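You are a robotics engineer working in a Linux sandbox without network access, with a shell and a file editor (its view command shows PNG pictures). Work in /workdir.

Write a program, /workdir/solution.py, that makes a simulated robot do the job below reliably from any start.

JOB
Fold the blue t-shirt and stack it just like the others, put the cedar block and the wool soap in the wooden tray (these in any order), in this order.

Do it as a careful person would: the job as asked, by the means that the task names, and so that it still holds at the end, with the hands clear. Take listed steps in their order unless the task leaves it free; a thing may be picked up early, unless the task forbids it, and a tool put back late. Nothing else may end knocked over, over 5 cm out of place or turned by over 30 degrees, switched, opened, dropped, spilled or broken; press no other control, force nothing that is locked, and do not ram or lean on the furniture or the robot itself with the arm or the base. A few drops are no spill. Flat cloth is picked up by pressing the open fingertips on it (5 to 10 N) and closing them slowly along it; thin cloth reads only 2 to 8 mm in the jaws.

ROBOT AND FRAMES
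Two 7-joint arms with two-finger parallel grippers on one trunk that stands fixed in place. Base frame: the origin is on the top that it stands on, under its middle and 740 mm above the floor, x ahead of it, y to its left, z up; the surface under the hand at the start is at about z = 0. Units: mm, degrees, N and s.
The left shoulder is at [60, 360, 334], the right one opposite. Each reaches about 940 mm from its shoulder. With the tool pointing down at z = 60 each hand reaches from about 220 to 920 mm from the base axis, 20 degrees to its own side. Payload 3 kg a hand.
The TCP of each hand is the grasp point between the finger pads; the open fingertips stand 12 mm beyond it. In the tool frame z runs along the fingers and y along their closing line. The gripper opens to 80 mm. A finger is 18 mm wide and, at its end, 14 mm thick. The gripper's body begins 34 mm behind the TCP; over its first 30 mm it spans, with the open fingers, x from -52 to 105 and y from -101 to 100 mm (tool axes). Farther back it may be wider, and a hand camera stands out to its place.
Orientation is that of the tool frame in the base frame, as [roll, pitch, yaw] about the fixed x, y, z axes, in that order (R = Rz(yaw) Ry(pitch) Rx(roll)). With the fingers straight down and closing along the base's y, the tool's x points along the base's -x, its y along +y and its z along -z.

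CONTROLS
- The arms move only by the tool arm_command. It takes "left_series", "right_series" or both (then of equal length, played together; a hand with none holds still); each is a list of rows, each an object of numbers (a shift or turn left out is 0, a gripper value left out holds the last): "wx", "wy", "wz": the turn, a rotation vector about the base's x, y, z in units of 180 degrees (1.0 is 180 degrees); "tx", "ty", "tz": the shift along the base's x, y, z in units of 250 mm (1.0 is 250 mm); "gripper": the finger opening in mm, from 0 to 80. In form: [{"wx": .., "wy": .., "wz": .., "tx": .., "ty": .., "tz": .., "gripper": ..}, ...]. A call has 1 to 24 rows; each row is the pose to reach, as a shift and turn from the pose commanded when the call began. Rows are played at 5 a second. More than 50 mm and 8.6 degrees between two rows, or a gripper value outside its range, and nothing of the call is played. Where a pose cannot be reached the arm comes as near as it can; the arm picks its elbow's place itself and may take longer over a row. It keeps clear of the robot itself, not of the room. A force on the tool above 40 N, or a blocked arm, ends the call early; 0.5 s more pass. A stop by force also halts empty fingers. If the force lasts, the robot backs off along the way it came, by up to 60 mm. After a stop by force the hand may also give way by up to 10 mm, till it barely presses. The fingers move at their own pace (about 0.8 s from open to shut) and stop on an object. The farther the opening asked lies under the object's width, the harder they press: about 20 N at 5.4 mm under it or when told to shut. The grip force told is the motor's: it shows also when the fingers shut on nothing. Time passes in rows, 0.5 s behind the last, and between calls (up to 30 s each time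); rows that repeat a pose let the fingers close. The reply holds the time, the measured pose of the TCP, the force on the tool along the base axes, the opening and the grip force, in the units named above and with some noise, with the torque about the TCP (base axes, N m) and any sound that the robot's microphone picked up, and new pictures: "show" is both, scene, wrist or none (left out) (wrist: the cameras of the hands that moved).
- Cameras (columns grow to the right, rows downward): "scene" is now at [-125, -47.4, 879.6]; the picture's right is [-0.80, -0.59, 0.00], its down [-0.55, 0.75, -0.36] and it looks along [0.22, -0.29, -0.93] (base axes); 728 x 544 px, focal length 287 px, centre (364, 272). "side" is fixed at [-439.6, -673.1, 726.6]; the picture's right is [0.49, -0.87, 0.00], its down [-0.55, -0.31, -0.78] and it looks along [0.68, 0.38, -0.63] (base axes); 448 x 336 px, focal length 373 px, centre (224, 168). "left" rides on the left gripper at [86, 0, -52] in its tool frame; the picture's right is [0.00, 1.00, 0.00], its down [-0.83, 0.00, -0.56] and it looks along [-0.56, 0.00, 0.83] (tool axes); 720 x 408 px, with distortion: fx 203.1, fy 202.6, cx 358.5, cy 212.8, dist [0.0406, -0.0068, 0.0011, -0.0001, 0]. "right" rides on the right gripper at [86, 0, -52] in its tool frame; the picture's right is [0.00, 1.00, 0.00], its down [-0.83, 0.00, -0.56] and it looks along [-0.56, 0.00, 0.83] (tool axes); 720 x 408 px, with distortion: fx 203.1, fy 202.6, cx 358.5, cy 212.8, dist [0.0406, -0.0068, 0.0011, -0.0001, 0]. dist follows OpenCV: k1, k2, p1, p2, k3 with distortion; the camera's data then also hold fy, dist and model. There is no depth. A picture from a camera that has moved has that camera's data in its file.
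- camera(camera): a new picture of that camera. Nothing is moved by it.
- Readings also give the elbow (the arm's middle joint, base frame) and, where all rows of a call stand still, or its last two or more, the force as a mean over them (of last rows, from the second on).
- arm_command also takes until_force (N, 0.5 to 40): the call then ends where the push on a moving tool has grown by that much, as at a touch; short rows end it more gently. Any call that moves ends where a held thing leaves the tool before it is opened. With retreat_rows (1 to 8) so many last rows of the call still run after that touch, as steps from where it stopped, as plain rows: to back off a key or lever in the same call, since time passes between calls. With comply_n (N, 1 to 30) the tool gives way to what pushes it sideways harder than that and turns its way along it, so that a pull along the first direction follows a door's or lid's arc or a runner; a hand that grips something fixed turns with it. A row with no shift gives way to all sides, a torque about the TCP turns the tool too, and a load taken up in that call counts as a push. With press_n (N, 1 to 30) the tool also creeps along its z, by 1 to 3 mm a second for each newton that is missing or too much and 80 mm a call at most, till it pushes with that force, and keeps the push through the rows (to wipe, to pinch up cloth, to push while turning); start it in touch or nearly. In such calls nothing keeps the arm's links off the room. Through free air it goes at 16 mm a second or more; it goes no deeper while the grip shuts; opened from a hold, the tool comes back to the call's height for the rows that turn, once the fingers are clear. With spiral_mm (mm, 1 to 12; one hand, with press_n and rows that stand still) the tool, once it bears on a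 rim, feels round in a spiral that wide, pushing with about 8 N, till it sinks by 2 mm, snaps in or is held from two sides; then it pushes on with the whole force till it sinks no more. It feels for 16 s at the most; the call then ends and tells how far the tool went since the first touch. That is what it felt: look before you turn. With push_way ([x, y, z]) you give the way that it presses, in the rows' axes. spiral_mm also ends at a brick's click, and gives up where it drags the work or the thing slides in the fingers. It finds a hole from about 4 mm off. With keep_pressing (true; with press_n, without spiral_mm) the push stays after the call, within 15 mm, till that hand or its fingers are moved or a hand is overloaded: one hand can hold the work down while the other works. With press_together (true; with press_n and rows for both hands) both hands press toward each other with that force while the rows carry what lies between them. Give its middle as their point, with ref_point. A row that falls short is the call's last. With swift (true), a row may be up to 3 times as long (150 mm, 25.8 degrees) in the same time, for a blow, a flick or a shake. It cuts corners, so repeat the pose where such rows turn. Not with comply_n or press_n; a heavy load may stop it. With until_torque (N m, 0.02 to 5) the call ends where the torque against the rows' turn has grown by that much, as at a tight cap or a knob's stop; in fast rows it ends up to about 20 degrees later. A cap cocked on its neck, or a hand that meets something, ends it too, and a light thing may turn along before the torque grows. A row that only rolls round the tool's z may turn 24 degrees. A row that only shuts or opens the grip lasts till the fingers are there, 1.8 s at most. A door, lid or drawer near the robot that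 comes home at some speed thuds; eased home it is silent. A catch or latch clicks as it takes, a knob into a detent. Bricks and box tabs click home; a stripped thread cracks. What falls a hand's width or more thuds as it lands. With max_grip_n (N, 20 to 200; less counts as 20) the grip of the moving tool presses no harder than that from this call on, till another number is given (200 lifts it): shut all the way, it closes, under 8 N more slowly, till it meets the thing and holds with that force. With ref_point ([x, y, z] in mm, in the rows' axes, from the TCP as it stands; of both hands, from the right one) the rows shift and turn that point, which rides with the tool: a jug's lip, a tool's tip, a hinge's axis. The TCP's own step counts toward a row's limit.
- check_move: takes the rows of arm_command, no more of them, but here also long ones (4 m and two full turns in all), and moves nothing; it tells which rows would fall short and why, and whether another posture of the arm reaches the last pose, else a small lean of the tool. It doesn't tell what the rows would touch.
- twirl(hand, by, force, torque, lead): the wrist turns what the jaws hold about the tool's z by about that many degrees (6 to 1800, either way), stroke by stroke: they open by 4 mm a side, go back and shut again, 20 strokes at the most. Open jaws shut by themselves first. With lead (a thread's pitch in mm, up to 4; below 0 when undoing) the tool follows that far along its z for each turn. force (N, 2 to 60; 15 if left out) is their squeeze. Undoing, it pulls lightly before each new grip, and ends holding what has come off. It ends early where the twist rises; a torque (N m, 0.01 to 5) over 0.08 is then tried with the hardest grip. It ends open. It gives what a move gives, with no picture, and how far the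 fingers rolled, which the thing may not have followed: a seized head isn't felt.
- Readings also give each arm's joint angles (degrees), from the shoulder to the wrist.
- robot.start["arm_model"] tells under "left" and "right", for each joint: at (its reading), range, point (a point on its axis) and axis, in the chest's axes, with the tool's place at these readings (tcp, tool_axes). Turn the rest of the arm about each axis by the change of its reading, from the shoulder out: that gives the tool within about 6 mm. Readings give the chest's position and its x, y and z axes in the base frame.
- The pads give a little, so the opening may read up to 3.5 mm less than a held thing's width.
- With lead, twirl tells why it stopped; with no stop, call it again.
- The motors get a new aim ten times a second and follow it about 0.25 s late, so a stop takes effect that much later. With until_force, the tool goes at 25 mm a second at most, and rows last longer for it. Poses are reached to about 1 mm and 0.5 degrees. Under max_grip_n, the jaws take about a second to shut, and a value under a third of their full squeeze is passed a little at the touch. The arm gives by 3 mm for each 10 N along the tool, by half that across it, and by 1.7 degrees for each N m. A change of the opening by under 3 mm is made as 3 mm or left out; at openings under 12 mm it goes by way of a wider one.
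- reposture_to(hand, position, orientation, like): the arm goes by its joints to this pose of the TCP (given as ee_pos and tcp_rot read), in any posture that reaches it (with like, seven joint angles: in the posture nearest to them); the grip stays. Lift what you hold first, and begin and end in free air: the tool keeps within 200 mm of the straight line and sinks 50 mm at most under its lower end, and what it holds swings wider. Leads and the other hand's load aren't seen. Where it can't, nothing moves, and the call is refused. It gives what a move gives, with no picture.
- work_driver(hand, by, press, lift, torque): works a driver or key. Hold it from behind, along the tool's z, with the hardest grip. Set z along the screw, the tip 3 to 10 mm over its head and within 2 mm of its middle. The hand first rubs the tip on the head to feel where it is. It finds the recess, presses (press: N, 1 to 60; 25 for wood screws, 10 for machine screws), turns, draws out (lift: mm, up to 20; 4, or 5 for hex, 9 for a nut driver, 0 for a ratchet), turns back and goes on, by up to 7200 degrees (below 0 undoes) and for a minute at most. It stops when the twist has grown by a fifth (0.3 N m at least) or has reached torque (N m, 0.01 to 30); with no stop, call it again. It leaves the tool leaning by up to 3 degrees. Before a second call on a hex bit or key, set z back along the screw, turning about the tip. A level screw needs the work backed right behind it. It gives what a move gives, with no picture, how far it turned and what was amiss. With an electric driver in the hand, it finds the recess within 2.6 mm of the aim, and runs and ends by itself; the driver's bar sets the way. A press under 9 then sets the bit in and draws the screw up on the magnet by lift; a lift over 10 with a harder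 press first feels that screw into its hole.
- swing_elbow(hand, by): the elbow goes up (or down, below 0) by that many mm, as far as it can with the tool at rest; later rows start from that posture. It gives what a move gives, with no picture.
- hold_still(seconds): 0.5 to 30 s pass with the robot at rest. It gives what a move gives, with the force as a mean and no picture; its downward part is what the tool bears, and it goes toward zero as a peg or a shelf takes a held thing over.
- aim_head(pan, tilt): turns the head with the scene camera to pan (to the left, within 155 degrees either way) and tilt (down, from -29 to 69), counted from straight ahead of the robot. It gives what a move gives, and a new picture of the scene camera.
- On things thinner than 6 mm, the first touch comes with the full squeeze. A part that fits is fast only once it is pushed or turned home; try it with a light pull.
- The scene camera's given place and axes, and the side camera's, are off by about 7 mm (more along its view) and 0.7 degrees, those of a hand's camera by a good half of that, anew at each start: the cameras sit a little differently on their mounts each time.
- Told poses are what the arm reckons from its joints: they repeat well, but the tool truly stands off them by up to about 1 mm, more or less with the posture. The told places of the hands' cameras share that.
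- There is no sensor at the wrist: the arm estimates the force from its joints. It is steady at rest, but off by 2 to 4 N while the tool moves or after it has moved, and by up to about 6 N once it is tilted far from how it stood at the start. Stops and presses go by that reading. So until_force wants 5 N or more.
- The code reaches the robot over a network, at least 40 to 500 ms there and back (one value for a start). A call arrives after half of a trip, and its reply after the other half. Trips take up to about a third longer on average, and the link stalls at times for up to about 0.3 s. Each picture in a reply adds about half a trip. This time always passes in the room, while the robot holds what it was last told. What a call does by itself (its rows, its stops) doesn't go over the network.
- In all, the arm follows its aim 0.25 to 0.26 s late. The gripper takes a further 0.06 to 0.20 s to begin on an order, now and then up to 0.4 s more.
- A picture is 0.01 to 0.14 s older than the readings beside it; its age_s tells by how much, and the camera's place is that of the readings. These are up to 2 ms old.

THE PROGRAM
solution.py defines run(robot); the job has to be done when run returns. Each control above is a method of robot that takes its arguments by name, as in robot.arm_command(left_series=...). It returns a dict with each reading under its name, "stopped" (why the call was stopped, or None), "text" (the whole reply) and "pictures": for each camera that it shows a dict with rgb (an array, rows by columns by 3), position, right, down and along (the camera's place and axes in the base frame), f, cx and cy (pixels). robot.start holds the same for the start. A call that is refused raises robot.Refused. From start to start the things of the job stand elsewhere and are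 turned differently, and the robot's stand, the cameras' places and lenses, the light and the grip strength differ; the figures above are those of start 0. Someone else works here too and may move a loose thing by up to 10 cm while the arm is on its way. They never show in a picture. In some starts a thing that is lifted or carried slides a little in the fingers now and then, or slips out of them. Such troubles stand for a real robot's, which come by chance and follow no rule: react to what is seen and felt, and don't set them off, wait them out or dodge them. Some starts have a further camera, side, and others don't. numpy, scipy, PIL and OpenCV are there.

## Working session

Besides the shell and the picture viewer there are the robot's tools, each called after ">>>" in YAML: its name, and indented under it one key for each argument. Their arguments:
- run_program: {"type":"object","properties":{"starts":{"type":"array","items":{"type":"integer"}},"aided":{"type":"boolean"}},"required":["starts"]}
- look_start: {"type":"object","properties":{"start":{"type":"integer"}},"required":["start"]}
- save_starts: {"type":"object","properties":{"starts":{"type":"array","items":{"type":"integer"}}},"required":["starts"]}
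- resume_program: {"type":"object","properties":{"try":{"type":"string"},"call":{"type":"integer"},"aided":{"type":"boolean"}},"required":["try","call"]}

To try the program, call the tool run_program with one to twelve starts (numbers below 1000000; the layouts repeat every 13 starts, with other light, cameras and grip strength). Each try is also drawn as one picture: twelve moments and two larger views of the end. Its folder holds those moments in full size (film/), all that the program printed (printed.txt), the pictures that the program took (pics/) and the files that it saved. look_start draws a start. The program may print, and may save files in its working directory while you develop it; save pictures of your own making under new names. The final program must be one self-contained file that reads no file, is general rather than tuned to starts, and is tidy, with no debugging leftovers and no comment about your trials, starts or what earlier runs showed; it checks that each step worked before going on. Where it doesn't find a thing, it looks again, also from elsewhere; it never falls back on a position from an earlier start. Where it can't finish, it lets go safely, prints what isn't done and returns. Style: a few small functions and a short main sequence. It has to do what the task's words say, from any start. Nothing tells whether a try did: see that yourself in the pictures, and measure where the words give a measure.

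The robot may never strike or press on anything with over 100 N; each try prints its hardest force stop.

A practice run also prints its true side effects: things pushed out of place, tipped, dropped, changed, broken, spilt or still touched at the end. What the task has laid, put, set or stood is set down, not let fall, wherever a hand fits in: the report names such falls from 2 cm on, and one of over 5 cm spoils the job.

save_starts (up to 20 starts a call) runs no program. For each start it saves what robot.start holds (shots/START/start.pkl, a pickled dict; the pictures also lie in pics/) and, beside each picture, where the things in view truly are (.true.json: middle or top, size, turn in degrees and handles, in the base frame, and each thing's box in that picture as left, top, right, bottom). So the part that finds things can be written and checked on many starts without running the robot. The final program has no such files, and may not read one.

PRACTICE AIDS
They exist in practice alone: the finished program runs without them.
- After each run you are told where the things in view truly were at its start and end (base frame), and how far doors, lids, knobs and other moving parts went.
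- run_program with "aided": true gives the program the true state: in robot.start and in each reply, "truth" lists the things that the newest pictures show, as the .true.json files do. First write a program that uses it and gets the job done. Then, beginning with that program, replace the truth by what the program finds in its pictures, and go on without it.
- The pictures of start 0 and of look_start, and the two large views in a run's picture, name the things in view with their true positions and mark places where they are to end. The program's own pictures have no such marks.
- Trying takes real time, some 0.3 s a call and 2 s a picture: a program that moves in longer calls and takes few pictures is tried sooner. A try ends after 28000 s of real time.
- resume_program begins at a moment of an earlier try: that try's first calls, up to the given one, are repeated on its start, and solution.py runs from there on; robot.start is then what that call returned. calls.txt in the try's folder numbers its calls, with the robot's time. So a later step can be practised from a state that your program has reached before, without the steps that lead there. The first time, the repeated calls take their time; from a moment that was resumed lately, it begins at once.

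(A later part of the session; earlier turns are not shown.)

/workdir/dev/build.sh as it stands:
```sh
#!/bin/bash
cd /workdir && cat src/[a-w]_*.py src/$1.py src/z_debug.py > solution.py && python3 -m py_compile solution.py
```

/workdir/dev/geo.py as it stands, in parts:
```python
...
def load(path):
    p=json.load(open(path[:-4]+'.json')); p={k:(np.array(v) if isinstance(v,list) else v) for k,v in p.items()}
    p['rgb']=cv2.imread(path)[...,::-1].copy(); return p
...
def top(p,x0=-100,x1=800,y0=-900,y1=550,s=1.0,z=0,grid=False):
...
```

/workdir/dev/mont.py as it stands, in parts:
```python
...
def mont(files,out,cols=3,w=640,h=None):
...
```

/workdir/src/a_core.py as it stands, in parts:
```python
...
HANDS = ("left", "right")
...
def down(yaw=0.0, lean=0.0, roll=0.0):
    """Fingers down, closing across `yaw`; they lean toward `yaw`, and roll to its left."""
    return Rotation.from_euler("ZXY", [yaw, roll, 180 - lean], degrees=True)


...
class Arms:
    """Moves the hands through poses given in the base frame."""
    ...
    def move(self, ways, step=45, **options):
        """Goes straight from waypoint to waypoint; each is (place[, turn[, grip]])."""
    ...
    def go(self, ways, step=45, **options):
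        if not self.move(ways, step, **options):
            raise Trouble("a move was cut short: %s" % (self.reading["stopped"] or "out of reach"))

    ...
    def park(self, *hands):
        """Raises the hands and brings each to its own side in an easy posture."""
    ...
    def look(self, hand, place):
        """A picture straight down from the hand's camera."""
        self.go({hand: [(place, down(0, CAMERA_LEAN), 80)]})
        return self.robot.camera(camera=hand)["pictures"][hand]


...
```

```bash
cd /workdir; cat dev/base.py; cat dev/e1.py; cat dev/e2.py; cat dev/looks.py; cat dev/kin.py | head -80
```

```text
import math, json, pickle, time
import numpy as np
import cv2
from scipy.spatial.transform import Rotation as Rot

HANDS = ("left", "right")
_log = open("log.txt", "w")
def print(*a):
    _log.write(" ".join(str(x) for x in a) + "\n"); _log.flush()
np.set_printoptions(precision=1, suppress=True, legacy="1.25")

def down(yaw=0.0, tilt=0.0):
    """Fingers down; yaw turns about z; tilt leans the fingers toward the yaw heading."""
    return (Rot.from_euler("z", yaw, degrees=True) * Rot.from_euler("y", 180 - tilt, degrees=True))

class Arms:
    def __init__(self, robot):
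        self.robot = robot
        self.last = robot.start
        self.cmd = {h: self.pose(h) for h in HANDS}
        self.grip = {h: None for h in HANDS}
    def pose(self, h):
        return (np.array(self.last[h + "_ee_pos"], float), Rot.from_euler("xyz", self.last[h + "_tcp_rot"], degrees=True))
    def pos(self, h): return self.pose(h)[0]
    def force(self, h): return np.array(self.last[h + "_ft_force"], float)
    def width(self, h): return self.last[h + "_grip_width"]
    def note(self, r):
        if "left_ee_pos" in r: self.last = r
        return r
    def sync(self):
        self.cmd = {h: self.pose(h) for h in HANDS}
    def play(self, paths, **kw):
        """paths: hand -> list of (p, R, grip)"""
        n = max(len(p) for p in paths.values())
        r = None
        for s in range(0, n, 24):
            args = {}
            ends = {}; bad = False
            for h, path in paths.items():
                p0, R0 = self.cmd[h]
                rows = []
                for i in range(s, min(n, s + 24)):
                    p, R, g = path[min(i, len(path) - 1)]
                    t = (np.asarray(p, float) - p0) / 250
                    w = (R * R0.inv()).as_rotvec() / math.pi
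                    row = dict(tx=t[0], ty=t[1], tz=t[2], wx=w[0], wy=w[1], wz=w[2])
                    if g is not None: row["gripper"] = g
                    rows.append({k: float(v) for k, v in row.items()})
                args[h + "_series"] = rows
                ends[h] = (np.asarray(p, float), R)
            r = self.note(self.robot.arm_command(**args, **kw))
            for h in paths:
                p, R = self.pose(h)
                far = np.linalg.norm(p - ends[h][0]) > 6 or (R * ends[h][1].inv()).magnitude() > 0.06
                self.cmd[h] = (p, R) if (r["stopped"] or far or "press_n" in kw) else ends[h]
                if far and not r["stopped"] and "press_n" not in kw: print("short", h, ends[h][0], p); bad = True
            if r["stopped"] or bad: break
        return r
    def move(self, step=45.0, turn=8.0, hold=0, **kw):
        """kw: left / right = list of waypoints (p, R[, grip]); None keeps."""
        ways = {h: kw.pop(h) for h in HANDS if h in kw}
        ways = {h: (w if isinstance(w, list) else [w]) for h, w in ways.items()}
        cur = {h: self.cmd[h] for h in ways}
        paths = {h: [] for h in ways}
        for k in range(max(len(w) for w in ways.values())):
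            seg = {}
            n = 1
            for h, w in ways.items():
                wp = w[min(k, len(w) - 1)]
                p = cur[h][0] if wp[0] is None else np.asarray(wp[0], float)
                R = cur[h][1] if len(wp) < 2 or wp[1] is None else wp[1]
                g = wp[2] if len(wp) > 2 else None
                rv = (R * cur[h][1].inv()).as_rotvec()
                n = max(n, math.ceil(np.linalg.norm(p - cur[h][0]) / step), math.ceil(np.degrees(np.linalg.norm(rv)) / turn))
                seg[h] = (p, R, g, rv)
            for h, (p, R, g, rv) in seg.items():
                for i in range(1, n + 1):
                    paths[h].append((cur[h][0] + (p - cur[h][0]) * i / n, Rot.from_rotvec(rv * i / n) * cur[h][1], g))
                cur[h] = (p, R)
        for h in paths: paths[h] += [paths[h][-1]] * hold
        return self.play(paths, **kw)
    def cam(self, name, tag=None):
        r = self.robot.camera(camera=name)
        self.note(r)
        if tag:
            pickle.dump(dict(pic=r["pictures"][name], truth=r.get("truth"), left=self.last["left_ee_pos"], right=self.last["right_ee_pos"]), open(f"{tag}_{name}.pkl", "wb"))
        return r["pictures"][name]

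def shirt_truth(r):
    t = r.get("truth")
    if t is None: return None
    if isinstance(t, dict): t = t.get("things", t)
    for th in t:
        if "blue" in th["name"]: return th

def project(p,P):
    P=np.asarray(P,float); d=P-p['position']
    z=np.maximum(d@p['along'],1e-3); x=d@p['right']/z; y=d@p['down']/z
    if 'dist' in p:
        k1,k2,p1,p2,k3=p['dist']; r2=np.minimum(x*x+y*y,6); s=1+k1*r2+k2*r2*r2+k3*r2**3
        x,y=x*s+2*p1*x*y+p2*(r2+2*x*x), y*s+p1*(r2+2*y*y)+2*p2*x*y
    return np.stack([x*p['f']+p['cx'],y*p.get('fy',p['f'])+p['cy']],-1)

def blue_points(pic, z=3.0, s=2.0):
    X,Y=np.meshgrid(np.arange(60,740,s),np.arange(-420,560,s),indexing='ij')
    P=np.stack([X,Y,np.full_like(X,z)],-1)
    uv=project(pic,P).astype(np.float32)
    im=cv2.GaussianBlur(cv2.remap(pic['rgb'],uv[...,0],uv[...,1],cv2.INTER_LINEAR),(0,0),1).astype(float)
    m=((im[...,2]-im[...,0])/(im.sum(-1)+30)>0.07).astype(np.uint8)
    n,lab,st,_=cv2.connectedComponentsWithStats(m)
    keep=np.isin(lab,[i for i in range(1,n) if st[i,4]>200])
    return P[keep][:,:2]

def rep(A, tag, r):
    s = shirt_truth(r)
    print(tag, r["time"], r["stopped"], [(np.round(A.pos(h)).astype(int).tolist(), A.width(h), A.force(h).tolist()) for h in HANDS], s and [np.array(s[k]).astype(int).tolist() for k in ("own_corners", "neck", "top_z")], s and s["lies_open"])


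PARK = {"left": [430, 500, 300], "right": [430, -500, 300]}
def park(A, h):
    A.note(A.robot.reposture_to(hand=h, position=PARK[h], orientation=[180, 0, 180], like=[-15, -25, 0, 150, 0, 55, -15]))
    A.cmd[h] = A.pose(h)

def pinch(A, spots, opening=50, z=13.0, show=None):
    A.move(**{h: [([*xy, 60], R, opening), ([*xy, 22], R), ([*xy, z], R)] for h, (xy, R) in spots.items()}, hold=1)
    r = A.play({h: [(A.cmd[h][0], R, 0)] for h, (xy, R) in spots.items()}, **({"show": show} if show else {}))
    rep(A, "pinched", r)
    return r

def inward(P, tip, rad=35):
    near = P[np.linalg.norm(P - tip, axis=1) < rad].mean(0)
    d = (near - tip) / np.linalg.norm(near - tip)
    return d, math.degrees(math.atan2(d[1], d[0]))

def nearest_yaw(yaw, ref):
    return ref + (yaw - ref + 90) % 180 - 90

def scoop(A, spots, opening=40, z=14.0, show=None, rows=6):
    """spots: hand -> (xy of the pinning finger's pad, outward unit vector, R)"""
    ways = {}
    for h, (xy, out, R) in spots.items():
        c = np.array(xy, float) + np.array(out) * opening / 2
        ways[h] = [([*c, 60], R, opening), ([*c, 24], R), ([*c, z], R)]
    A.move(**ways, hold=1)
    print("  down", [(A.pos(h), A.force(h)) for h in spots])
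    paths = {}
    for h, (xy, out, R) in spots.items():
        paths[h] = [([*(np.array(xy, float) + np.array(out) * (g + 3) / 2), z], R, g) for g in np.linspace(opening, 0, rows + 1)[1:]]
    r = A.play(paths, **({"show": show} if show else {}))
    rep(A, "scooped", r)
    return r

def arc(a, b, n, hfac=0.8, z0=14, z1=24):
    a, b = np.array(a, float), np.array(b, float)
    rad = np.linalg.norm(b - a) / 2
    return [[*(a + (b - a) * (1 - math.cos(t)) / 2), z0 + (z1 - z0) * t / math.pi + hfac * rad * math.sin(t)] for t in np.linspace(0, math.pi, n + 1)[1:]]

def topview(A, h, x=560, y=0, z=400):
    return A.move(**{h: ([x, y, z], down(0, -34), 80)}, show="wrist")
def side(A, near, far, sleeve, out_at, hem, s, line):
    R = down(0)
    A.move(**{near: ([sleeve[0], sleeve[1] + 20 * s, 120], R)})
    A.move(**{far: [([600, -s * 200, 200], R), ([hem[0], hem[1] + 20 * s, 120], R)]})
    scoop(A, {near: (sleeve, (0, s), R), far: (hem, (0, s), R)}, opening=40, show="wrist")
    A.move(**{near: ([*out_at, 22], R), far: ([*hem, 20], R)}, step=20)
    n = 14
    r = A.play({near: [(p, R, None) for p in arc(out_at, (out_at[0], 2 * line - out_at[1]), n, z0=22)], far: [(p, R, None) for p in arc(hem, (hem[0], 2 * line - hem[1]), n, z0=20)]}, show="both")
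    rep(A, "folded", r)
    A.cam("side")
    ways = {h: [(A.cmd[h][0] + [0, -s * 4, 0], None, 12), (A.cmd[h][0] + [0, -s * 8, 0], None, 24), (A.cmd[h][0] + [0, -s * 12, 0], None, 30), (A.cmd[h][0] + [0, -s * 30, 15], None), (A.cmd[h][0] + [0, -s * 40, 100], None)] for h in HANDS}
    A.move(**ways)
    r = A.move(**{far: ([520, -s * 400, 300], R)})
    r = topview(A, near)
    rep(A, "free", r)
    A.move(**{near: ([450, s * 400, 300], R)})

def run(robot):
    A = Arms(robot)
    A.move(left=[([450, 400, 300], down(0)), ([630, 380, 200], down(-90))])
    r = A.move(left=([710, 380, 200], None), until_force=6, step=10)
    rep(A, "wall", r)
    A.move(left=[([600, 380, 200], None), ([450, 400, 300], down(0))])
    park(A, "left")
    side(A, "left", "right", (380, 162), (345, 210), (642, 135), 1, 90)
    side(A, "right", "left", (335, -207), (345, -210), (638, -133), -1, -92)

def roll(a, R): return Rot.from_euler('y', a, degrees=True) * R
def joints(A): print("   J", [np.round(A.last[h + "_joint angles"]).astype(int).tolist() for h in HANDS])

def run(robot):
    A = Arms(robot)
    RL, RR = down(-90, 4), down(90, 4)
    R = dict(left=RL, right=RR)
    Y = dict(left=61, right=-79)
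    xf = 466
    A.move(right=([xf - 10, -140, 150], RR, 44))
    A.move(left=([xf - 10, 140, 150], RL, 44))
    A.move(**{h: [([xf - 8, Y[h], 80], R[h])] for h in HANDS})
    A.move(**{h: [([xf - 8, Y[h], 18], R[h])] for h in HANDS}, step=15, hold=1)
    print("down", A.force("right"), A.force("left")); joints(A)
    r = A.play({h: [([xf - 30 + (g + 6) / 2, Y[h], 18], R[h], g) for g in np.linspace(44, 0, 7)[1:]] for h in HANDS}, show="wrist")
    rep(A, "got", r)
    r = A.move(**{h: [([xf - 35, Y[h], 70], None), ([xf - 80, Y[h], 150], None), ([xf - 150, Y[h], 230], None), ([xf - 150, Y[h], 280], None)] for h in HANDS}, step=25, show="both")
    rep(A, "lifted", r); joints(A)
    r = A.move(**{h: [([560, Y[h], 280], None)] for h in HANDS}, step=25, hold=2, show="both")
    A.cam("side")
    r = A.move(**{h: [([550, Y[h], 225], None), ([490, Y[h], 190], None), ([410, Y[h], 120], roll(-8, R[h]))] for h in HANDS}, step=15, show="both")
    A.cam("side")
    r = A.move(**{h: [([365, Y[h], 65], roll(-12, R[h])), ([345, Y[h], 30], roll(-12, R[h]))] for h in HANDS}, step=15, hold=1, show="wrist")
    rep(A, "laid", r); joints(A)
    A.move(**{h: [(p + [-4, 0, 0], None, 14), (p + [-8, 0, 0], None, 26), (p + [-14, 0, 0], None, 36), (p + [-30, 0, 15], None), (p + [-35, 0, 100], None)] for h in HANDS for p in [A.cmd[h][0]]})
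    A.move(left=([430, 400, 250], down(0)))
    r = A.move(right=([480, -10, 300], down(0, -34), 80), show="wrist")
    rep(A, "free", r); joints(A)
    A.cam("side")
    print(shirt_truth(r))
    # tray
    park(A, "right")
    R = down(-90)
    A.move(right=[([239, -735, 120], R, 30), ([239, -735, 60], R)])
    A.move(right=([239, -735, 21], R), step=12, until_force=8)
    print("at tray", A.pos("right"), A.force("right"))
    r = A.play({"right": [(A.cmd["right"][0], R, 0)]}, show="wrist")
    print(r["text"])
    for k in range(3):
        r = A.move(right=(A.cmd["right"][0] + [0, -10, 0], R), step=5)
        print(r["right_ee_pos"], r["right_ft_force"], r["right_moment"], r["right_grip_width"], r["right_tcp_rot"])
    for k in range(3):
        r = A.move(right=(A.cmd["right"][0] + [30, 0, 0], R), step=10, show="scene")
        print(r["right_ee_pos"], r["right_ft_force"], r["right_moment"], r["right_grip_width"], r["right_tcp_rot"], [t for t in r["truth"] if t["name"] == "wooden tray"])
    A.cam("side")
"""looks.py glob-of-run-dirs first last [cell] : montage of rectified looks with truth"""
import sys,glob,pickle,os; sys.path.insert(0,'/workdir/dev')
from geo import *; from mont import mont
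def tile(f,box=(130,720,-380,380),s=2.4,z=5):
    d=pickle.load(open(f,'rb')); x0,x1,y0,y1=box
    im=top(d['pic'],x0,x1,y0,y1,s,z)[...,::-1].copy()
    px=lambda p:(int((y1-p[1])/s),int((x1-p[0])/s))
    for t in d['truth'] or []:
        if 'blue' in t['name']:
            for i,c in enumerate(t['own_corners']): cv2.circle(im,px(c),3,(0,255,255) if i<2 else (0,0,255),-1)
            cv2.circle(im,px(t['neck']),3,(0,255,0),-1)
    g=f[:-6]+'%02d.pkl'%(int(f[-6:-4])+1)
    if os.path.exists(g):
        for p in pickle.load(open(g,'rb'))['notes'].get('pts',[]): cv2.drawMarker(im,px(p),(255,255,0),cv2.MARKER_CROSS,12,1)
    cv2.putText(im,f.split('/')[-2].split('start')[1]+'/'+f[-6:-4],(2,12),0,0.45,(0,0,0),1)
    return im
if __name__=='__main__':
    dirs=sorted(glob.glob('/workdir/runs/'+sys.argv[1])); a,b=int(sys.argv[2]),int(sys.argv[3]); s=float(sys.argv[4]) if len(sys.argv)>4 else 2.6
    ims=[]
    for d in dirs:
        for k in range(a,b+1):
            f=d+'/look%02d.pkl'%k
            ims.append(tile(f,s=s) if os.path.exists(f) else np.zeros((10,10,3),np.uint8))
    h,w=max(i.shape[0] for i in ims),max(i.shape[1] for i in ims); n=b-a+1
    mont(ims,'/workdir/pics/t.png',n*max(1,1600//(n*w)),w,h)
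import pickle, numpy as np
from scipy.spatial.transform import Rotation as Rot
S=pickle.load(open('/workdir/shots/0/start.pkl','rb'))
M=S['arm_model']; CH=np.array([0,0,334.])
def rodr(a,t):
    K=np.array([[0,-a[2],a[1]],[a[2],0,-a[0]],[-a[1],a[0],0]])
    return np.eye(3)+np.sin(t)*K+(1-np.cos(t))*K@K
def fk(h,q):
    m=M[h]; R=np.eye(3); t=np.zeros(3); pts=[]; axs=[]
    for i in range(7):
        a=np.array(m['axis'][i]); a=a/np.linalg.norm(a); p=np.array(m['point'][i])
        pts.append(R@p+t+CH); axs.append(R@a)
        Ri=rodr(a,np.radians(q[i]-m['at'][i]))
        t=R@(p-Ri@p)+t; R=R@Ri
    return R@np.array(m['tcp'])+t+CH, R@np.array(m['tool_axes']).T, np.array(pts), np.array(axs)
def ik(h,p,R,q0,iters=100,ns=0.02):
    rng=np.array(M[h]['range']); q=np.array(q0,float); Rm=R.as_matrix(); mid=rng.mean(1); half=(rng[:,1]-rng[:,0])/2
    for k in range(iters):
        P,Rc,pts,axs=fk(h,q)
        e=np.r_[(p-P)/300,Rot.from_matrix(Rm@Rc.T).as_rotvec()]
        J=np.vstack([np.cross(axs,P-pts).T/300,axs.T])
        w=np.ones(7)
        for _ in range(3):
            Jw=J*w
            Ji=Jw.T@np.linalg.inv(Jw@Jw.T+1e-4*np.eye(6))
            g=-((q-mid)/half)**5*ns*5; g[2]-=ns*np.radians(q[2])
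            if k>iters-15: g*=0
            dq=np.degrees(Ji@e+(np.eye(7)-Ji@Jw)@(g*w))
            blk=((q>=rng[:,1]-1e-6)&(dq>0))|((q<=rng[:,0]+1e-6)&(dq<0))
            if not (blk&(w>0)).any(): break
            w[blk]=0
        dq*=min(1,10/max(1e-9,np.abs(dq).max()))
        q=np.clip(q+dq,rng[:,0],rng[:,1])
        if np.abs(dq).max()<0.01: break
    P,Rc,pts,axs=fk(h,q)
    return q,np.linalg.norm(p-P),np.degrees(Rot.from_matrix(Rm@Rc.T).magnitude()),pts
def down(yaw=0.0, tilt=0.0):
    return (Rot.from_euler("z", yaw, degrees=True) * Rot.from_euler("y", 180 - tilt, degrees=True))
HOME={'left':[16.6,-36.2,-17.6,148.8,-11.3,66.6,6.8],'right':[-27.6,-44.1,-0.9,152.9,-0.7,71.3,-28.1]}
def follow(h,ways,q=None,verbose=True):
    q=np.array(HOME[h] if q is None else q,float)
    P,Rc,_,_=fk(h,q); R0=Rot.from_matrix(Rc)
    for p,R in ways:
        p=np.array(p,float); rv=(R*R0.inv()).as_rotvec()
        n=int(max(1,np.linalg.norm(p-P)/40,np.degrees(np.linalg.norm(rv))/10)); worst=0
        for i in range(1,n+1):
            q,e,a,pts=ik(h,P+(p-P)*i/n,Rot.from_rotvec(rv*i/n)*R0,q,iters=30); worst=max(worst,e)
        if verbose: print(h,p,'err %.1f %.1f worst %.1f'%(e,a,worst),np.round(q).astype(int),'elbow',np.round(pts[3]),'wrist',np.round(pts[4]))
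        P,R0=p,R
    return q
```

View /workdir/start0/pics/000_scene.png

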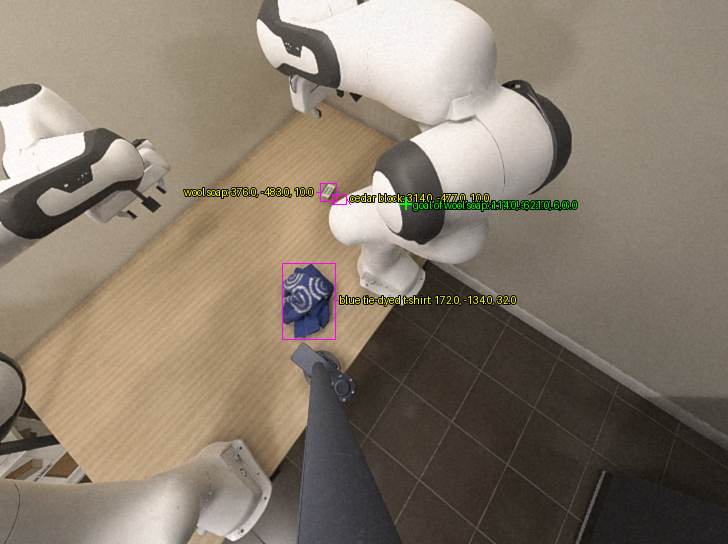

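View /workdir/start0/pics/000_side.png

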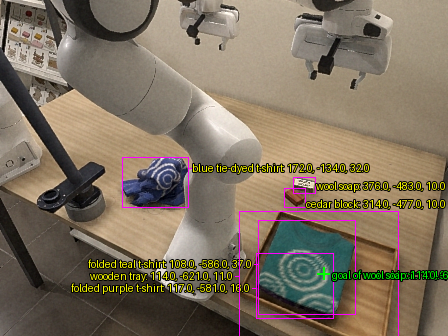

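```bash
cd /workdir; cat > src/z_debug.py <<'EOF'


# ---- development only
import pickle as _pickle, traceback as _tb, time as _time
_log = open("log.txt", "w")
_print = print
def print(*a):
    _log.write(" ".join(str(x) for x in a) + "\n"); _log.flush()
np.set_printoptions(precision=1, suppress=True, legacy="1.25", linewidth=200)
def _i(v): return np.round(v).astype(int).tolist()
_S = dict(call=0, look=0, pts=[], depth=0)
def _fmt(v):
    if isinstance(v, (Arms, View)): return ""
    if isinstance(v, np.ndarray): return str(_i(v)) if v.size <= 6 else "arr"
    if isinstance(v, (float, np.floating)): return "%.3g" % v if abs(v) < 100 else "%.0f" % v
    if isinstance(v, (tuple, list)): return "(" + ",".join(_fmt(x) for x in v[:8]) + ")"
    if isinstance(v, dict): return "pic" if "rgb" in v else "{" + ",".join("%s:%s" % (k, _fmt(x)) for k, x in v.items()) + "}"
    if isinstance(v, Rotation): return "R"
    if hasattr(v, "__dict__") and not callable(v):
        return type(v).__name__ + "<" + " ".join("%s=%s" % (k, _fmt(x)) for k, x in v.__dict__.items() if _fmt(x) not in ("", "arr")) + ">"
    return getattr(v, "__name__", str(v))
class _Proxy:
    def __init__(s, robot): s._r = robot; s.start = robot.start; s.Refused = robot.Refused
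    def __getattr__(s, name):
        f = getattr(s._r, name)
        def call(**kw):
            _S["call"] += 1
            try: r = f(**kw)
            except Exception as e:
                print("    #%d %s REFUSED %s" % (_S["call"], name, str(e)[:200])); raise
            if name == "camera":
                t = r.get("truth")
                if isinstance(t, dict): t = t.get("things", t)
                _S["look"] += 1
                _pickle.dump(dict(pic=r["pictures"][kw["camera"]], truth=t, time=r.get("time"), notes=dict(pts=_S["pts"])), open("look%02d.pkl" % _S["look"], "wb"))
                _S["pts"] = []
                print("LOOK", _S["look"], "#%d" % _S["call"], [(_i(x["own_corners"]), _i(x["neck"]), x["top_z"]) for x in t or [] if "blue" in x["name"]])
            elif "left_ee_pos" in r:
                hands = [h for h in HANDS if h + "_series" in kw or kw.get("hand") == h]
                print("    #%d %.0f" % (_S["call"], r["time"]), "" if name == "arm_command" else name, "STOP(%s)" % r["stopped"][:110] if r.get("stopped") else "",
                      *["%s %s w%.1f f%s" % (h[0], _i(r[h + "_ee_pos"]), r[h + "_grip_width"], _i(r[h + "_ft_force"])) for h in hands])
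            return r
        return call
_play = Arms.play
def _dplay(self, paths, **options):
    ok = _play(self, paths, **options)
    if not ok and not ("until_force" in options and self.reading["stopped"]):
        print("    SHORT want", [_i(p[-1][0]) for p in paths.values()], [_i(self.reading[h + "_joint angles"]) for h in paths])
    return ok
Arms.play = _dplay
def _trace(f):
    def g(*a, **k):
        if f.__name__ in ("pinch", "scoop"): _S["pts"] += [np.array(v[0][:2]) for v in a[1].values()]
        print(">", f.__name__, *[_fmt(x) for x in a], _fmt(k) if k else "")
        t = _time.process_time()
        try: r = f(*a, **k)
        except Trouble as e:
            print("< TROUBLE", f.__name__, e); raise
        if r is not None: print("<", f.__name__, _fmt(r))
        return r
    g.__name__ = f.__name__
    return g
for _n in TRACED.split():
    if _n in globals(): globals()[_n] = _trace(globals()[_n])
_run = run
def run(robot):
    try: _run(_Proxy(robot))
    except Exception: print(_tb.format_exc())
EOF
cat > src/x_gather.py <<'EOF'

TRACED = ""
def run(robot):
    arms = Arms(robot)
    arms.park("right", "left")
    arms.look("right", [420, -480, 260])
    arms.look("right", [220, -620, 330])
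    if int(robot.start["left_ee_pos"][0] * 10) % 3 == 0:
        arms.go({"right": [([330, -620, 200], down(90)), ([330, -720, 60],)]})
        arms.move({"right": [([330, -800, 60],)]}, until_force=7)
        arms.go({"right": [([330, -700, 60],)]})
        arms.go({"right": [([330, -650, 100], down(0)), ([330, -650, 100], down(-90)), ([330, -750, 60],)]})
        arms.move({"right": [([330, -830, 60],)]}, until_force=7)
        arms.go({"right": [([330, -700, 160],)]})
EOF
dev/build.sh x_gather
```

```text
(no output)
```

>>> run_program:
  starts: [32,33,34,35,36,37,38,39]
  aided: true

```text
start 32: the program ran to its end; ended at 9 s after 6 calls; force stops 0; side effects: none; picture: runs/016_start32/film.png
truly, at the start (base frame, mm): blue tie-dyed t-shirt middle [172.0, -134.0, 32.0], its own corners (two of the hem, then the upper outer ends) [[251.0, -129.0, 1.0], [179.0, -139.0, 1.0], [123.0, -36.0, 1.0], [227.0, -211.0, 1.0]], the middle of its top edge [88.0, -112.0, 5.0], 21% lying open; cedar block middle [302.0, -465.0, 10.0], turned -86.0 degrees; market tray top [117.0, -648.0, 6.0], turned -90.0 degrees; wool soap middle [366.0, -440.0, 10.0], turned -105.0 degrees
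truly, at the end (base frame, mm): blue tie-dyed t-shirt middle [172.0, -134.0, 32.0], its own corners (two of the hem, then the upper outer ends) [[251.0, -129.0, 1.0], [179.0, -139.0, 1.0], [123.0, -36.0, 1.0], [227.0, -211.0, 1.0]], the middle of its top edge [88.0, -112.0, 5.0], 21% lying open; cedar block middle [302.0, -465.0, 10.0], turned -86.0 degrees; market tray top [117.0, -648.0, 6.0], turned -90.0 degrees; wool soap middle [366.0, -440.0, 10.0], turned -105.0 degrees; folded teal t-shirt middle [113.0, -612.0, 37.0], turned -89.0 degrees; folded purple t-shirt middle [121.0, -611.0, 16.0], turned -90.0 degrees; wooden tray middle [117.0, -648.0, 11.0], turned -90.0 degrees

start 33: the program ran to its end; ended at 8 s after 6 calls; force stops 0; side effects: none; picture: runs/016_start33/film.png
truly, at the start (base frame, mm): blue tie-dyed t-shirt middle [172.0, -134.0, 32.0], its own corners (two of the hem, then the upper outer ends) [[251.0, -129.0, 1.0], [179.0, -139.0, 1.0], [123.0, -36.0, 1.0], [227.0, -211.0, 1.0]], the middle of its top edge [88.0, -112.0, 5.0], 21% lying open; cedar block middle [311.0, -452.0, 10.0], turned -83.0 degrees; market tray top [119.0, -647.0, 6.0], turned -88.0 degrees; wool soap middle [376.0, -474.0, 10.0], turned -95.0 degrees; folded teal t-shirt middle [114.0, -611.0, 37.0], turned -88.0 degrees; folded purple t-shirt middle [124.0, -608.0, 16.0], turned -89.0 degrees; wooden tray middle [119.0, -647.0, 11.0], turned -88.0 degrees
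truly, at the end (base frame, mm): blue tie-dyed t-shirt middle [172.0, -134.0, 32.0], its own corners (two of the hem, then the upper outer ends) [[251.0, -129.0, 1.0], [179.0, -139.0, 1.0], [123.0, -36.0, 1.0], [227.0, -211.0, 1.0]], the middle of its top edge [88.0, -112.0, 5.0], 21% lying open; cedar block middle [311.0, -452.0, 10.0], turned -83.0 degrees; market tray top [119.0, -647.0, 6.0], turned -88.0 degrees; wool soap middle [376.0, -474.0, 10.0], turned -95.0 degrees; folded teal t-shirt middle [114.0, -611.0, 37.0], turned -88.0 degrees; folded purple t-shirt middle [124.0, -608.0, 16.0], turned -89.0 degrees; wooden tray middle [119.0, -647.0, 11.0], turned -88.0 degrees

start 34: the program ran to its end; ended at 9 s after 6 calls; force stops 0; side effects: none; picture: runs/016_start34/film.png
truly, at the start (base frame, mm): blue tie-dyed t-shirt middle [172.0, -134.0, 32.0], its own corners (two of the hem, then the upper outer ends) [[251.0, -129.0, 1.0], [179.0, -139.0, 1.0], [123.0, -36.0, 1.0], [227.0, -211.0, 1.0]], the middle of its top edge [88.0, -112.0, 5.0], 21% lying open; cedar block middle [303.0, -458.0, 10.0], turned -89.0 degrees; market tray top [123.0, -624.0, 6.0], turned -94.0 degrees; wool soap middle [360.0, -444.0, 10.0], turned -95.0 degrees; folded teal t-shirt middle [122.0, -588.0, 37.0], turned -93.0 degrees; folded purple t-shirt middle [129.0, -590.0, 16.0], turned -94.0 degrees
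truly, at the end (base frame, mm): blue tie-dyed t-shirt middle [172.0, -134.0, 32.0], its own corners (two of the hem, then the upper outer ends) [[251.0, -129.0, 1.0], [179.0, -139.0, 1.0], [123.0, -36.0, 1.0], [227.0, -211.0, 1.0]], the middle of its top edge [88.0, -112.0, 5.0], 21% lying open; cedar block middle [303.0, -458.0, 10.0], turned -89.0 degrees; market tray top [123.0, -624.0, 6.0], turned -94.0 degrees; wool soap middle [360.0, -444.0, 10.0], turned -95.0 degrees; folded teal t-shirt middle [122.0, -588.0, 37.0], turned -93.0 degrees; folded purple t-shirt middle [129.0, -590.0, 16.0], turned -94.0 degrees; wooden tray middle [123.0, -624.0, 11.0], turned -94.0 degrees

start 35: the program ran to its end; ended at 9 s after 6 calls; force stops 0; side effects: none; picture: runs/016_start35/film.png
truly, at the start (base frame, mm): blue tie-dyed t-shirt middle [172.0, -134.0, 32.0], its own corners (two of the hem, then the upper outer ends) [[251.0, -129.0, 1.0], [179.0, -139.0, 1.0], [123.0, -36.0, 1.0], [227.0, -211.0, 1.0]], the middle of its top edge [88.0, -112.0, 5.0], 21% lying open; cedar block middle [289.0, -445.0, 10.0], turned -101.0 degrees; market tray top [107.0, -632.0, 6.0], turned -90.0 degrees; wool soap middle [377.0, -483.0, 10.0], turned -63.0 degrees; folded teal t-shirt middle [103.0, -596.0, 37.0], turned -90.0 degrees; folded purple t-shirt middle [111.0, -595.0, 16.0], turned -91.0 degrees
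truly, at the end (base frame, mm): blue tie-dyed t-shirt middle [172.0, -134.0, 32.0], its own corners (two of the hem, then the upper outer ends) [[251.0, -129.0, 1.0], [179.0, -139.0, 1.0], [123.0, -36.0, 1.0], [227.0, -211.0, 1.0]], the middle of its top edge [88.0, -112.0, 5.0], 21% lying open; cedar block middle [289.0, -445.0, 10.0], turned -101.0 degrees; market tray top [107.0, -632.0, 6.0], turned -90.0 degrees; wool soap middle [377.0, -483.0, 10.0], turned -63.0 degrees; folded teal t-shirt middle [103.0, -596.0, 37.0], turned -90.0 degrees; folded purple t-shirt middle [111.0, -595.0, 16.0], turned -91.0 degrees; wooden tray middle [107.0, -632.0, 11.0], turned -90.0 degrees

start 36: the program ran to its end; ended at 9 s after 6 calls; force stops 0; side effects: none; picture: runs/016_start36/film.png
truly, at the start (base frame, mm): blue tie-dyed t-shirt middle [172.0, -134.0, 32.0], its own corners (two of the hem, then the upper outer ends) [[251.0, -129.0, 1.0], [179.0, -139.0, 1.0], [123.0, -36.0, 1.0], [227.0, -211.0, 1.0]], the middle of its top edge [88.0, -112.0, 5.0], 21% lying open; cedar block middle [288.0, -447.0, 10.0], turned -100.0 degrees; wool soap middle [366.0, -478.0, 10.0], turned -71.0 degrees
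truly, at the end (base frame, mm): blue tie-dyed t-shirt middle [172.0, -134.0, 32.0], its own corners (two of the hem, then the upper outer ends) [[251.0, -129.0, 1.0], [179.0, -139.0, 1.0], [123.0, -36.0, 1.0], [227.0, -211.0, 1.0]], the middle of its top edge [88.0, -112.0, 5.0], 21% lying open; cedar block middle [288.0, -447.0, 10.0], turned -100.0 degrees; market tray top [103.0, -644.0, 6.0], turned -90.0 degrees; wool soap middle [366.0, -478.0, 10.0], turned -71.0 degrees; folded teal t-shirt middle [100.0, -608.0, 37.0], turned -89.0 degrees; folded purple t-shirt middle [107.0, -606.0, 16.0], turned -90.0 degrees; wooden tray middle [103.0, -644.0, 11.0], turned -90.0 degrees

start 37: the program ran to its end; ended at 25 s after 13 calls; force stops 0; side effects: none; picture: runs/016_start37/film.png
truly, at the start (base frame, mm): blue tie-dyed t-shirt middle [172.0, -134.0, 32.0], its own corners (two of the hem, then the upper outer ends) [[251.0, -129.0, 1.0], [179.0, -139.0, 1.0], [123.0, -36.0, 1.0], [227.0, -211.0, 1.0]], the middle of its top edge [88.0, -112.0, 5.0], 21% lying open; cedar block middle [296.0, -445.0, 10.0], turned -100.0 degrees; market tray top [120.0, -632.0, 6.0], turned -88.0 degrees; wool soap middle [378.0, -445.0, 10.0], turned -94.0 degrees; folded teal t-shirt middle [115.0, -596.0, 37.0], turned -87.0 degrees; folded purple t-shirt middle [125.0, -593.0, 16.0], turned -88.0 degrees
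truly, at the end (base frame, mm): blue tie-dyed t-shirt middle [172.0, -134.0, 32.0], its own corners (two of the hem, then the upper outer ends) [[251.0, -129.0, 1.0], [179.0, -139.0, 1.0], [123.0, -36.0, 1.0], [227.0, -211.0, 1.0]], the middle of its top edge [88.0, -112.0, 5.0], 21% lying open; cedar block middle [296.0, -445.0, 10.0], turned -100.0 degrees; market tray top [120.0, -632.0, 6.0], turned -88.0 degrees; wool soap middle [378.0, -445.0, 10.0], turned -94.0 degrees; folded teal t-shirt middle [115.0, -596.0, 37.0], turned -87.0 degrees; wooden tray middle [120.0, -632.0, 11.0], turned -88.0 degrees; folded purple t-shirt middle [125.0, -593.0, 16.0], turned -88.0 degrees

start 38: the program ran to its end; ended at 8 s after 6 calls; force stops 0; side effects: none; picture: runs/016_start38/film.png
truly, at the start (base frame, mm): blue tie-dyed t-shirt middle [172.0, -134.0, 32.0], its own corners (two of the hem, then the upper outer ends) [[251.0, -129.0, 1.0], [179.0, -139.0, 1.0], [123.0, -36.0, 1.0], [227.0, -211.0, 1.0]], the middle of its top edge [88.0, -112.0, 5.0], 21% lying open; cedar block middle [301.0, -441.0, 10.0], turned -60.0 degrees; market tray top [128.0, -665.0, 6.0], turned -89.0 degrees; wool soap middle [382.0, -444.0, 10.0], turned -102.0 degrees; folded teal t-shirt middle [124.0, -630.0, 37.0], turned -89.0 degrees; folded purple t-shirt middle [132.0, -628.0, 16.0], turned -90.0 degrees; wooden tray middle [128.0, -665.0, 11.0], turned -89.0 degrees
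truly, at the end (base frame, mm): blue tie-dyed t-shirt middle [172.0, -134.0, 32.0], its own corners (two of the hem, then the upper outer ends) [[251.0, -129.0, 1.0], [179.0, -139.0, 1.0], [123.0, -36.0, 1.0], [227.0, -211.0, 1.0]], the middle of its top edge [88.0, -112.0, 5.0], 21% lying open; cedar block middle [301.0, -441.0, 10.0], turned -60.0 degrees; market tray top [128.0, -665.0, 6.0], turned -89.0 degrees; wool soap middle [382.0, -444.0, 10.0], turned -102.0 degrees; folded teal t-shirt middle [124.0, -630.0, 37.0], turned -89.0 degrees; folded purple t-shirt middle [132.0, -628.0, 16.0], turned -90.0 degrees; wooden tray middle [128.0, -665.0, 11.0], turned -89.0 degrees

start 39: the program ran to its end; ended at 26 s after 13 calls; force stops 0; side effects: none; picture: runs/016_start39/film.png
truly, at the start (base frame, mm): blue tie-dyed t-shirt middle [172.0, -134.0, 32.0], its own corners (two of the hem, then the upper outer ends) [[251.0, -129.0, 1.0], [179.0, -139.0, 1.0], [123.0, -36.0, 1.0], [227.0, -211.0, 1.0]], the middle of its top edge [88.0, -112.0, 5.0], 21% lying open; cedar block middle [314.0, -477.0, 10.0], turned -116.0 degrees; market tray top [114.0, -621.0, 6.0], turned -86.0 degrees; wool soap middle [376.0, -483.0, 10.0], turned -79.0 degrees; folded teal t-shirt middle [108.0, -586.0, 37.0], turned -85.0 degrees; folded purple t-shirt middle [117.0, -581.0, 16.0], turned -87.0 degrees; wooden tray middle [114.0, -621.0, 11.0], turned -86.0 degrees
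truly, at the end (base frame, mm): blue tie-dyed t-shirt middle [172.0, -134.0, 32.0], its own corners (two of the hem, then the upper outer ends) [[251.0, -129.0, 1.0], [179.0, -139.0, 1.0], [123.0, -36.0, 1.0], [227.0, -211.0, 1.0]], the middle of its top edge [88.0, -112.0, 5.0], 21% lying open; cedar block middle [314.0, -477.0, 10.0], turned -116.0 degrees; market tray top [114.0, -621.0, 6.0], turned -86.0 degrees; wool soap middle [376.0, -483.0, 10.0], turned -79.0 degrees; folded teal t-shirt middle [108.0, -586.0, 37.0], turned -85.0 degrees; wooden tray middle [114.0, -621.0, 11.0], turned -86.0 degrees; folded purple t-shirt middle [117.0, -581.0, 16.0], turned -87.0 degrees
```

```bash
cd /workdir; cat runs/016_start37/log.txt runs/016_start39/log.txt; head -20 runs/016_start39/calls.txt | cut -c1-150; cat dev/geo.py dev/mont.py; cat > dev/t1.py <<'EOF'
import sys,glob,pickle; sys.path.insert(0,'/workdir/dev')
from geo import *; from mont import mont
ims=[]
for d in sorted(glob.glob('/workdir/runs/016*')):
    a=pickle.load(open(d+'/look01.pkl','rb')); b=pickle.load(open(d+'/look02.pkl','rb'))
    ims.append(top(a['pic'],150,550,-680,-280,1.0,20)[...,::-1].copy())
    ims.append(top(b['pic'],-60,420,-880,-400,1.2,22)[...,::-1].copy())
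mont(ims,'/workdir/pics/t.png',4,400,400)
EOF
python3 dev/t1.py
```

```text
    #1 1 reposture_to  r [430, -480, 300] w80.0 f[-1, -2, 1]
    #2 4 reposture_to  l [430, 481, 300] w80.0 f[0, -1, 0]
    #3 6   r [420, -480, 260] w80.0 f[-1, 0, 0]
LOOK 1 #4 [([[251, -129, 1], [179, -139, 1], [123, -36, 1], [227, -211, 1]], [88, -112, 5], 111.0)]
    #5 8   r [219, -620, 330] w80.0 f[-2, -1, 0]
LOOK 2 #6 [([[251, -129, 1], [179, -139, 1], [123, -36, 1], [227, -211, 1]], [88, -112, 5], 111.0)]
    #7 12   r [330, -721, 60] w80.0 f[-2, 0, 2]
    #8 13  STOP(stopped in row 1 (right hand): the force on the tool changed by as much as was asked; the commanded pose now l) r [330, -732, 60] w80.0 f[-2, 0, 0]
    #9 14   r [330, -700, 60] w80.0 f[-1, -1, 0]
    #10 20   r [329, -649, 100] w80.0 f[-1, 0, -1]
    #11 21   r [330, -750, 60] w80.0 f[-2, 0, 1]
    #12 23  STOP(stopped in row 2 (right hand): the force on the tool changed by as much as was asked; the commanded pose now l) r [330, -789, 60] w80.0 f[-2, 1, 1]
    #13 24   r [330, -700, 160] w80.0 f[0, 0, 2]
    #1 2 reposture_to  r [430, -480, 300] w80.0 f[-2, -1, -3]
    #2 4 reposture_to  l [430, 480, 301] w80.0 f[1, -1, 0]
    #3 6   r [420, -480, 260] w80.0 f[-1, -2, 0]
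LOOK 1 #4 [([[251, -129, 1], [179, -139, 1], [123, -36, 1], [227, -211, 1]], [88, -112, 5], 111.0)]
    #5 8   r [221, -620, 330] w80.0 f[-2, -1, -1]
LOOK 2 #6 [([[251, -129, 1], [179, -139, 1], [123, -36, 1], [227, -211, 1]], [88, -112, 5], 111.0)]
    #7 13   r [330, -720, 60] w80.0 f[0, 2, -2]
    #8 15  STOP(stopped in row 1 (right hand): the force on the tool changed by as much as was asked; the commanded pose now l) r [329, -732, 60] w80.0 f[-1, 2, -1]
    #9 16   r [330, -700, 60] w80.0 f[0, 0, 0]
    #10 21   r [330, -649, 100] w80.0 f[1, 1, -3]
    #11 22   r [330, -749, 60] w80.0 f[0, 0, -2]
    #12 25  STOP(stopped in row 2 (right hand): the force on the tool changed by as much as was asked; the commanded pose now l) r [331, -789, 60] w80.0 f[0, 3, -2]
    #13 26   r [330, -700, 159] w80.0 f[-1, 2, -2]
1 1.7 s reposture_to
2 4.1 s reposture_to
3 5.8 s arm_command
4 5.9 s camera
5 8.5 s arm_command
6 8.6 s camera
7 13.3 s arm_command
8 14.8 s arm_command
9 15.6 s arm_command
10 21.0 s arm_command
11 22.4 s arm_command
12 25.0 s arm_command
13 26.2 s arm_command
import json,cv2,numpy as np
def load(path):
    p=json.load(open(path[:-4]+'.json')); p={k:(np.array(v) if isinstance(v,list) else v) for k,v in p.items()}
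    p['rgb']=cv2.imread(path)[...,::-1].copy(); return p
def Kof(p): return np.array([[p['f'],0,p['cx']],[0,p.get('fy',p['f']),p['cy']],[0,0,1.]])
def project(p,P):
    P=np.asarray(P,float); d=P-p['position']
    z=np.maximum(d@p['along'],1e-3); x=d@p['right']/z; y=d@p['down']/z
    if 'dist' in p:
        k1,k2,p1,p2,k3=p['dist']; r2=np.minimum(x*x+y*y,6); s=1+k1*r2+k2*r2*r2+k3*r2**3
        x,y=x*s+2*p1*x*y+p2*(r2+2*x*x), y*s+p1*(r2+2*y*y)+2*p2*x*y
    return np.stack([x*p['f']+p['cx'],y*p.get('fy',p['f'])+p['cy']],-1)
def rays(p,uv):
    uv=np.asarray(uv,float).reshape(-1,1,2)
    n=cv2.undistortPoints(uv,Kof(p),np.array(p.get('dist',np.zeros(5)),float)).reshape(-1,2)
    return n[:,:1]*p['right']+n[:,1:]*p['down']+p['along']
def onplane(p,uv,z=0):
    d=rays(p,uv); return p['position']+d*((z-p['position'][2])/d[:,2])[:,None]
def top(p,x0=-100,x1=800,y0=-900,y1=550,s=1.0,z=0,grid=False):
    X,Y=np.meshgrid(np.arange(x1,x0,-s),np.arange(y1,y0,-s),indexing='ij')
    uv=project(p,np.stack([X,Y,np.full_like(X,z,dtype=float)],-1)).astype(np.float32)
    im=cv2.remap(p['rgb'],uv[...,0],uv[...,1],cv2.INTER_CUBIC)
    if grid:
        for x in range(int(np.ceil(x0/100))*100,int(x1),100):
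            r=int((x1-x)/s); im[r:r+1,::4]=(255,0,0); cv2.putText(im,str(x),(2,r-2),0,0.4,(255,0,0),1)
        for y in range(int(np.ceil(y0/100))*100,int(y1),100):
            c=int((y1-y)/s); im[::4,c:c+1]=(255,0,0); cv2.putText(im,str(y),(c+2,12),0,0.4,(255,0,0),1)
    return im
import sys,glob,cv2,numpy as np,os
def mont(files,out,cols=3,w=640,h=None):
    ims=[]
    h=h or int(w*0.75)
    for f in files:
        im=cv2.imread(f) if isinstance(f,str) else f
        s=min(w/im.shape[1],h/im.shape[0])
        im=cv2.resize(im,None,fx=s,fy=s,interpolation=cv2.INTER_AREA if s<1 else cv2.INTER_CUBIC)
        c=np.zeros((h,w,3),np.uint8); c[:im.shape[0],:im.shape[1]]=im[:h,:w]
        if isinstance(f,str): cv2.putText(c,os.path.basename(f)[:-4],(4,16),0,0.55,(0,0,255),2)
        ims.append(c)
    while len(ims)%cols: ims.append(np.zeros_like(ims[0]))
    cv2.imwrite(out,np.vstack([np.hstack(ims[i:i+cols]) for i in range(0,len(ims),cols)]))
if __name__=="__main__":
    cols=int(sys.argv[1]); w=int(sys.argv[2]); h=int(sys.argv[3])
    mont(sys.argv[4:],'/workdir/pics/t.png',cols,w,h)
```

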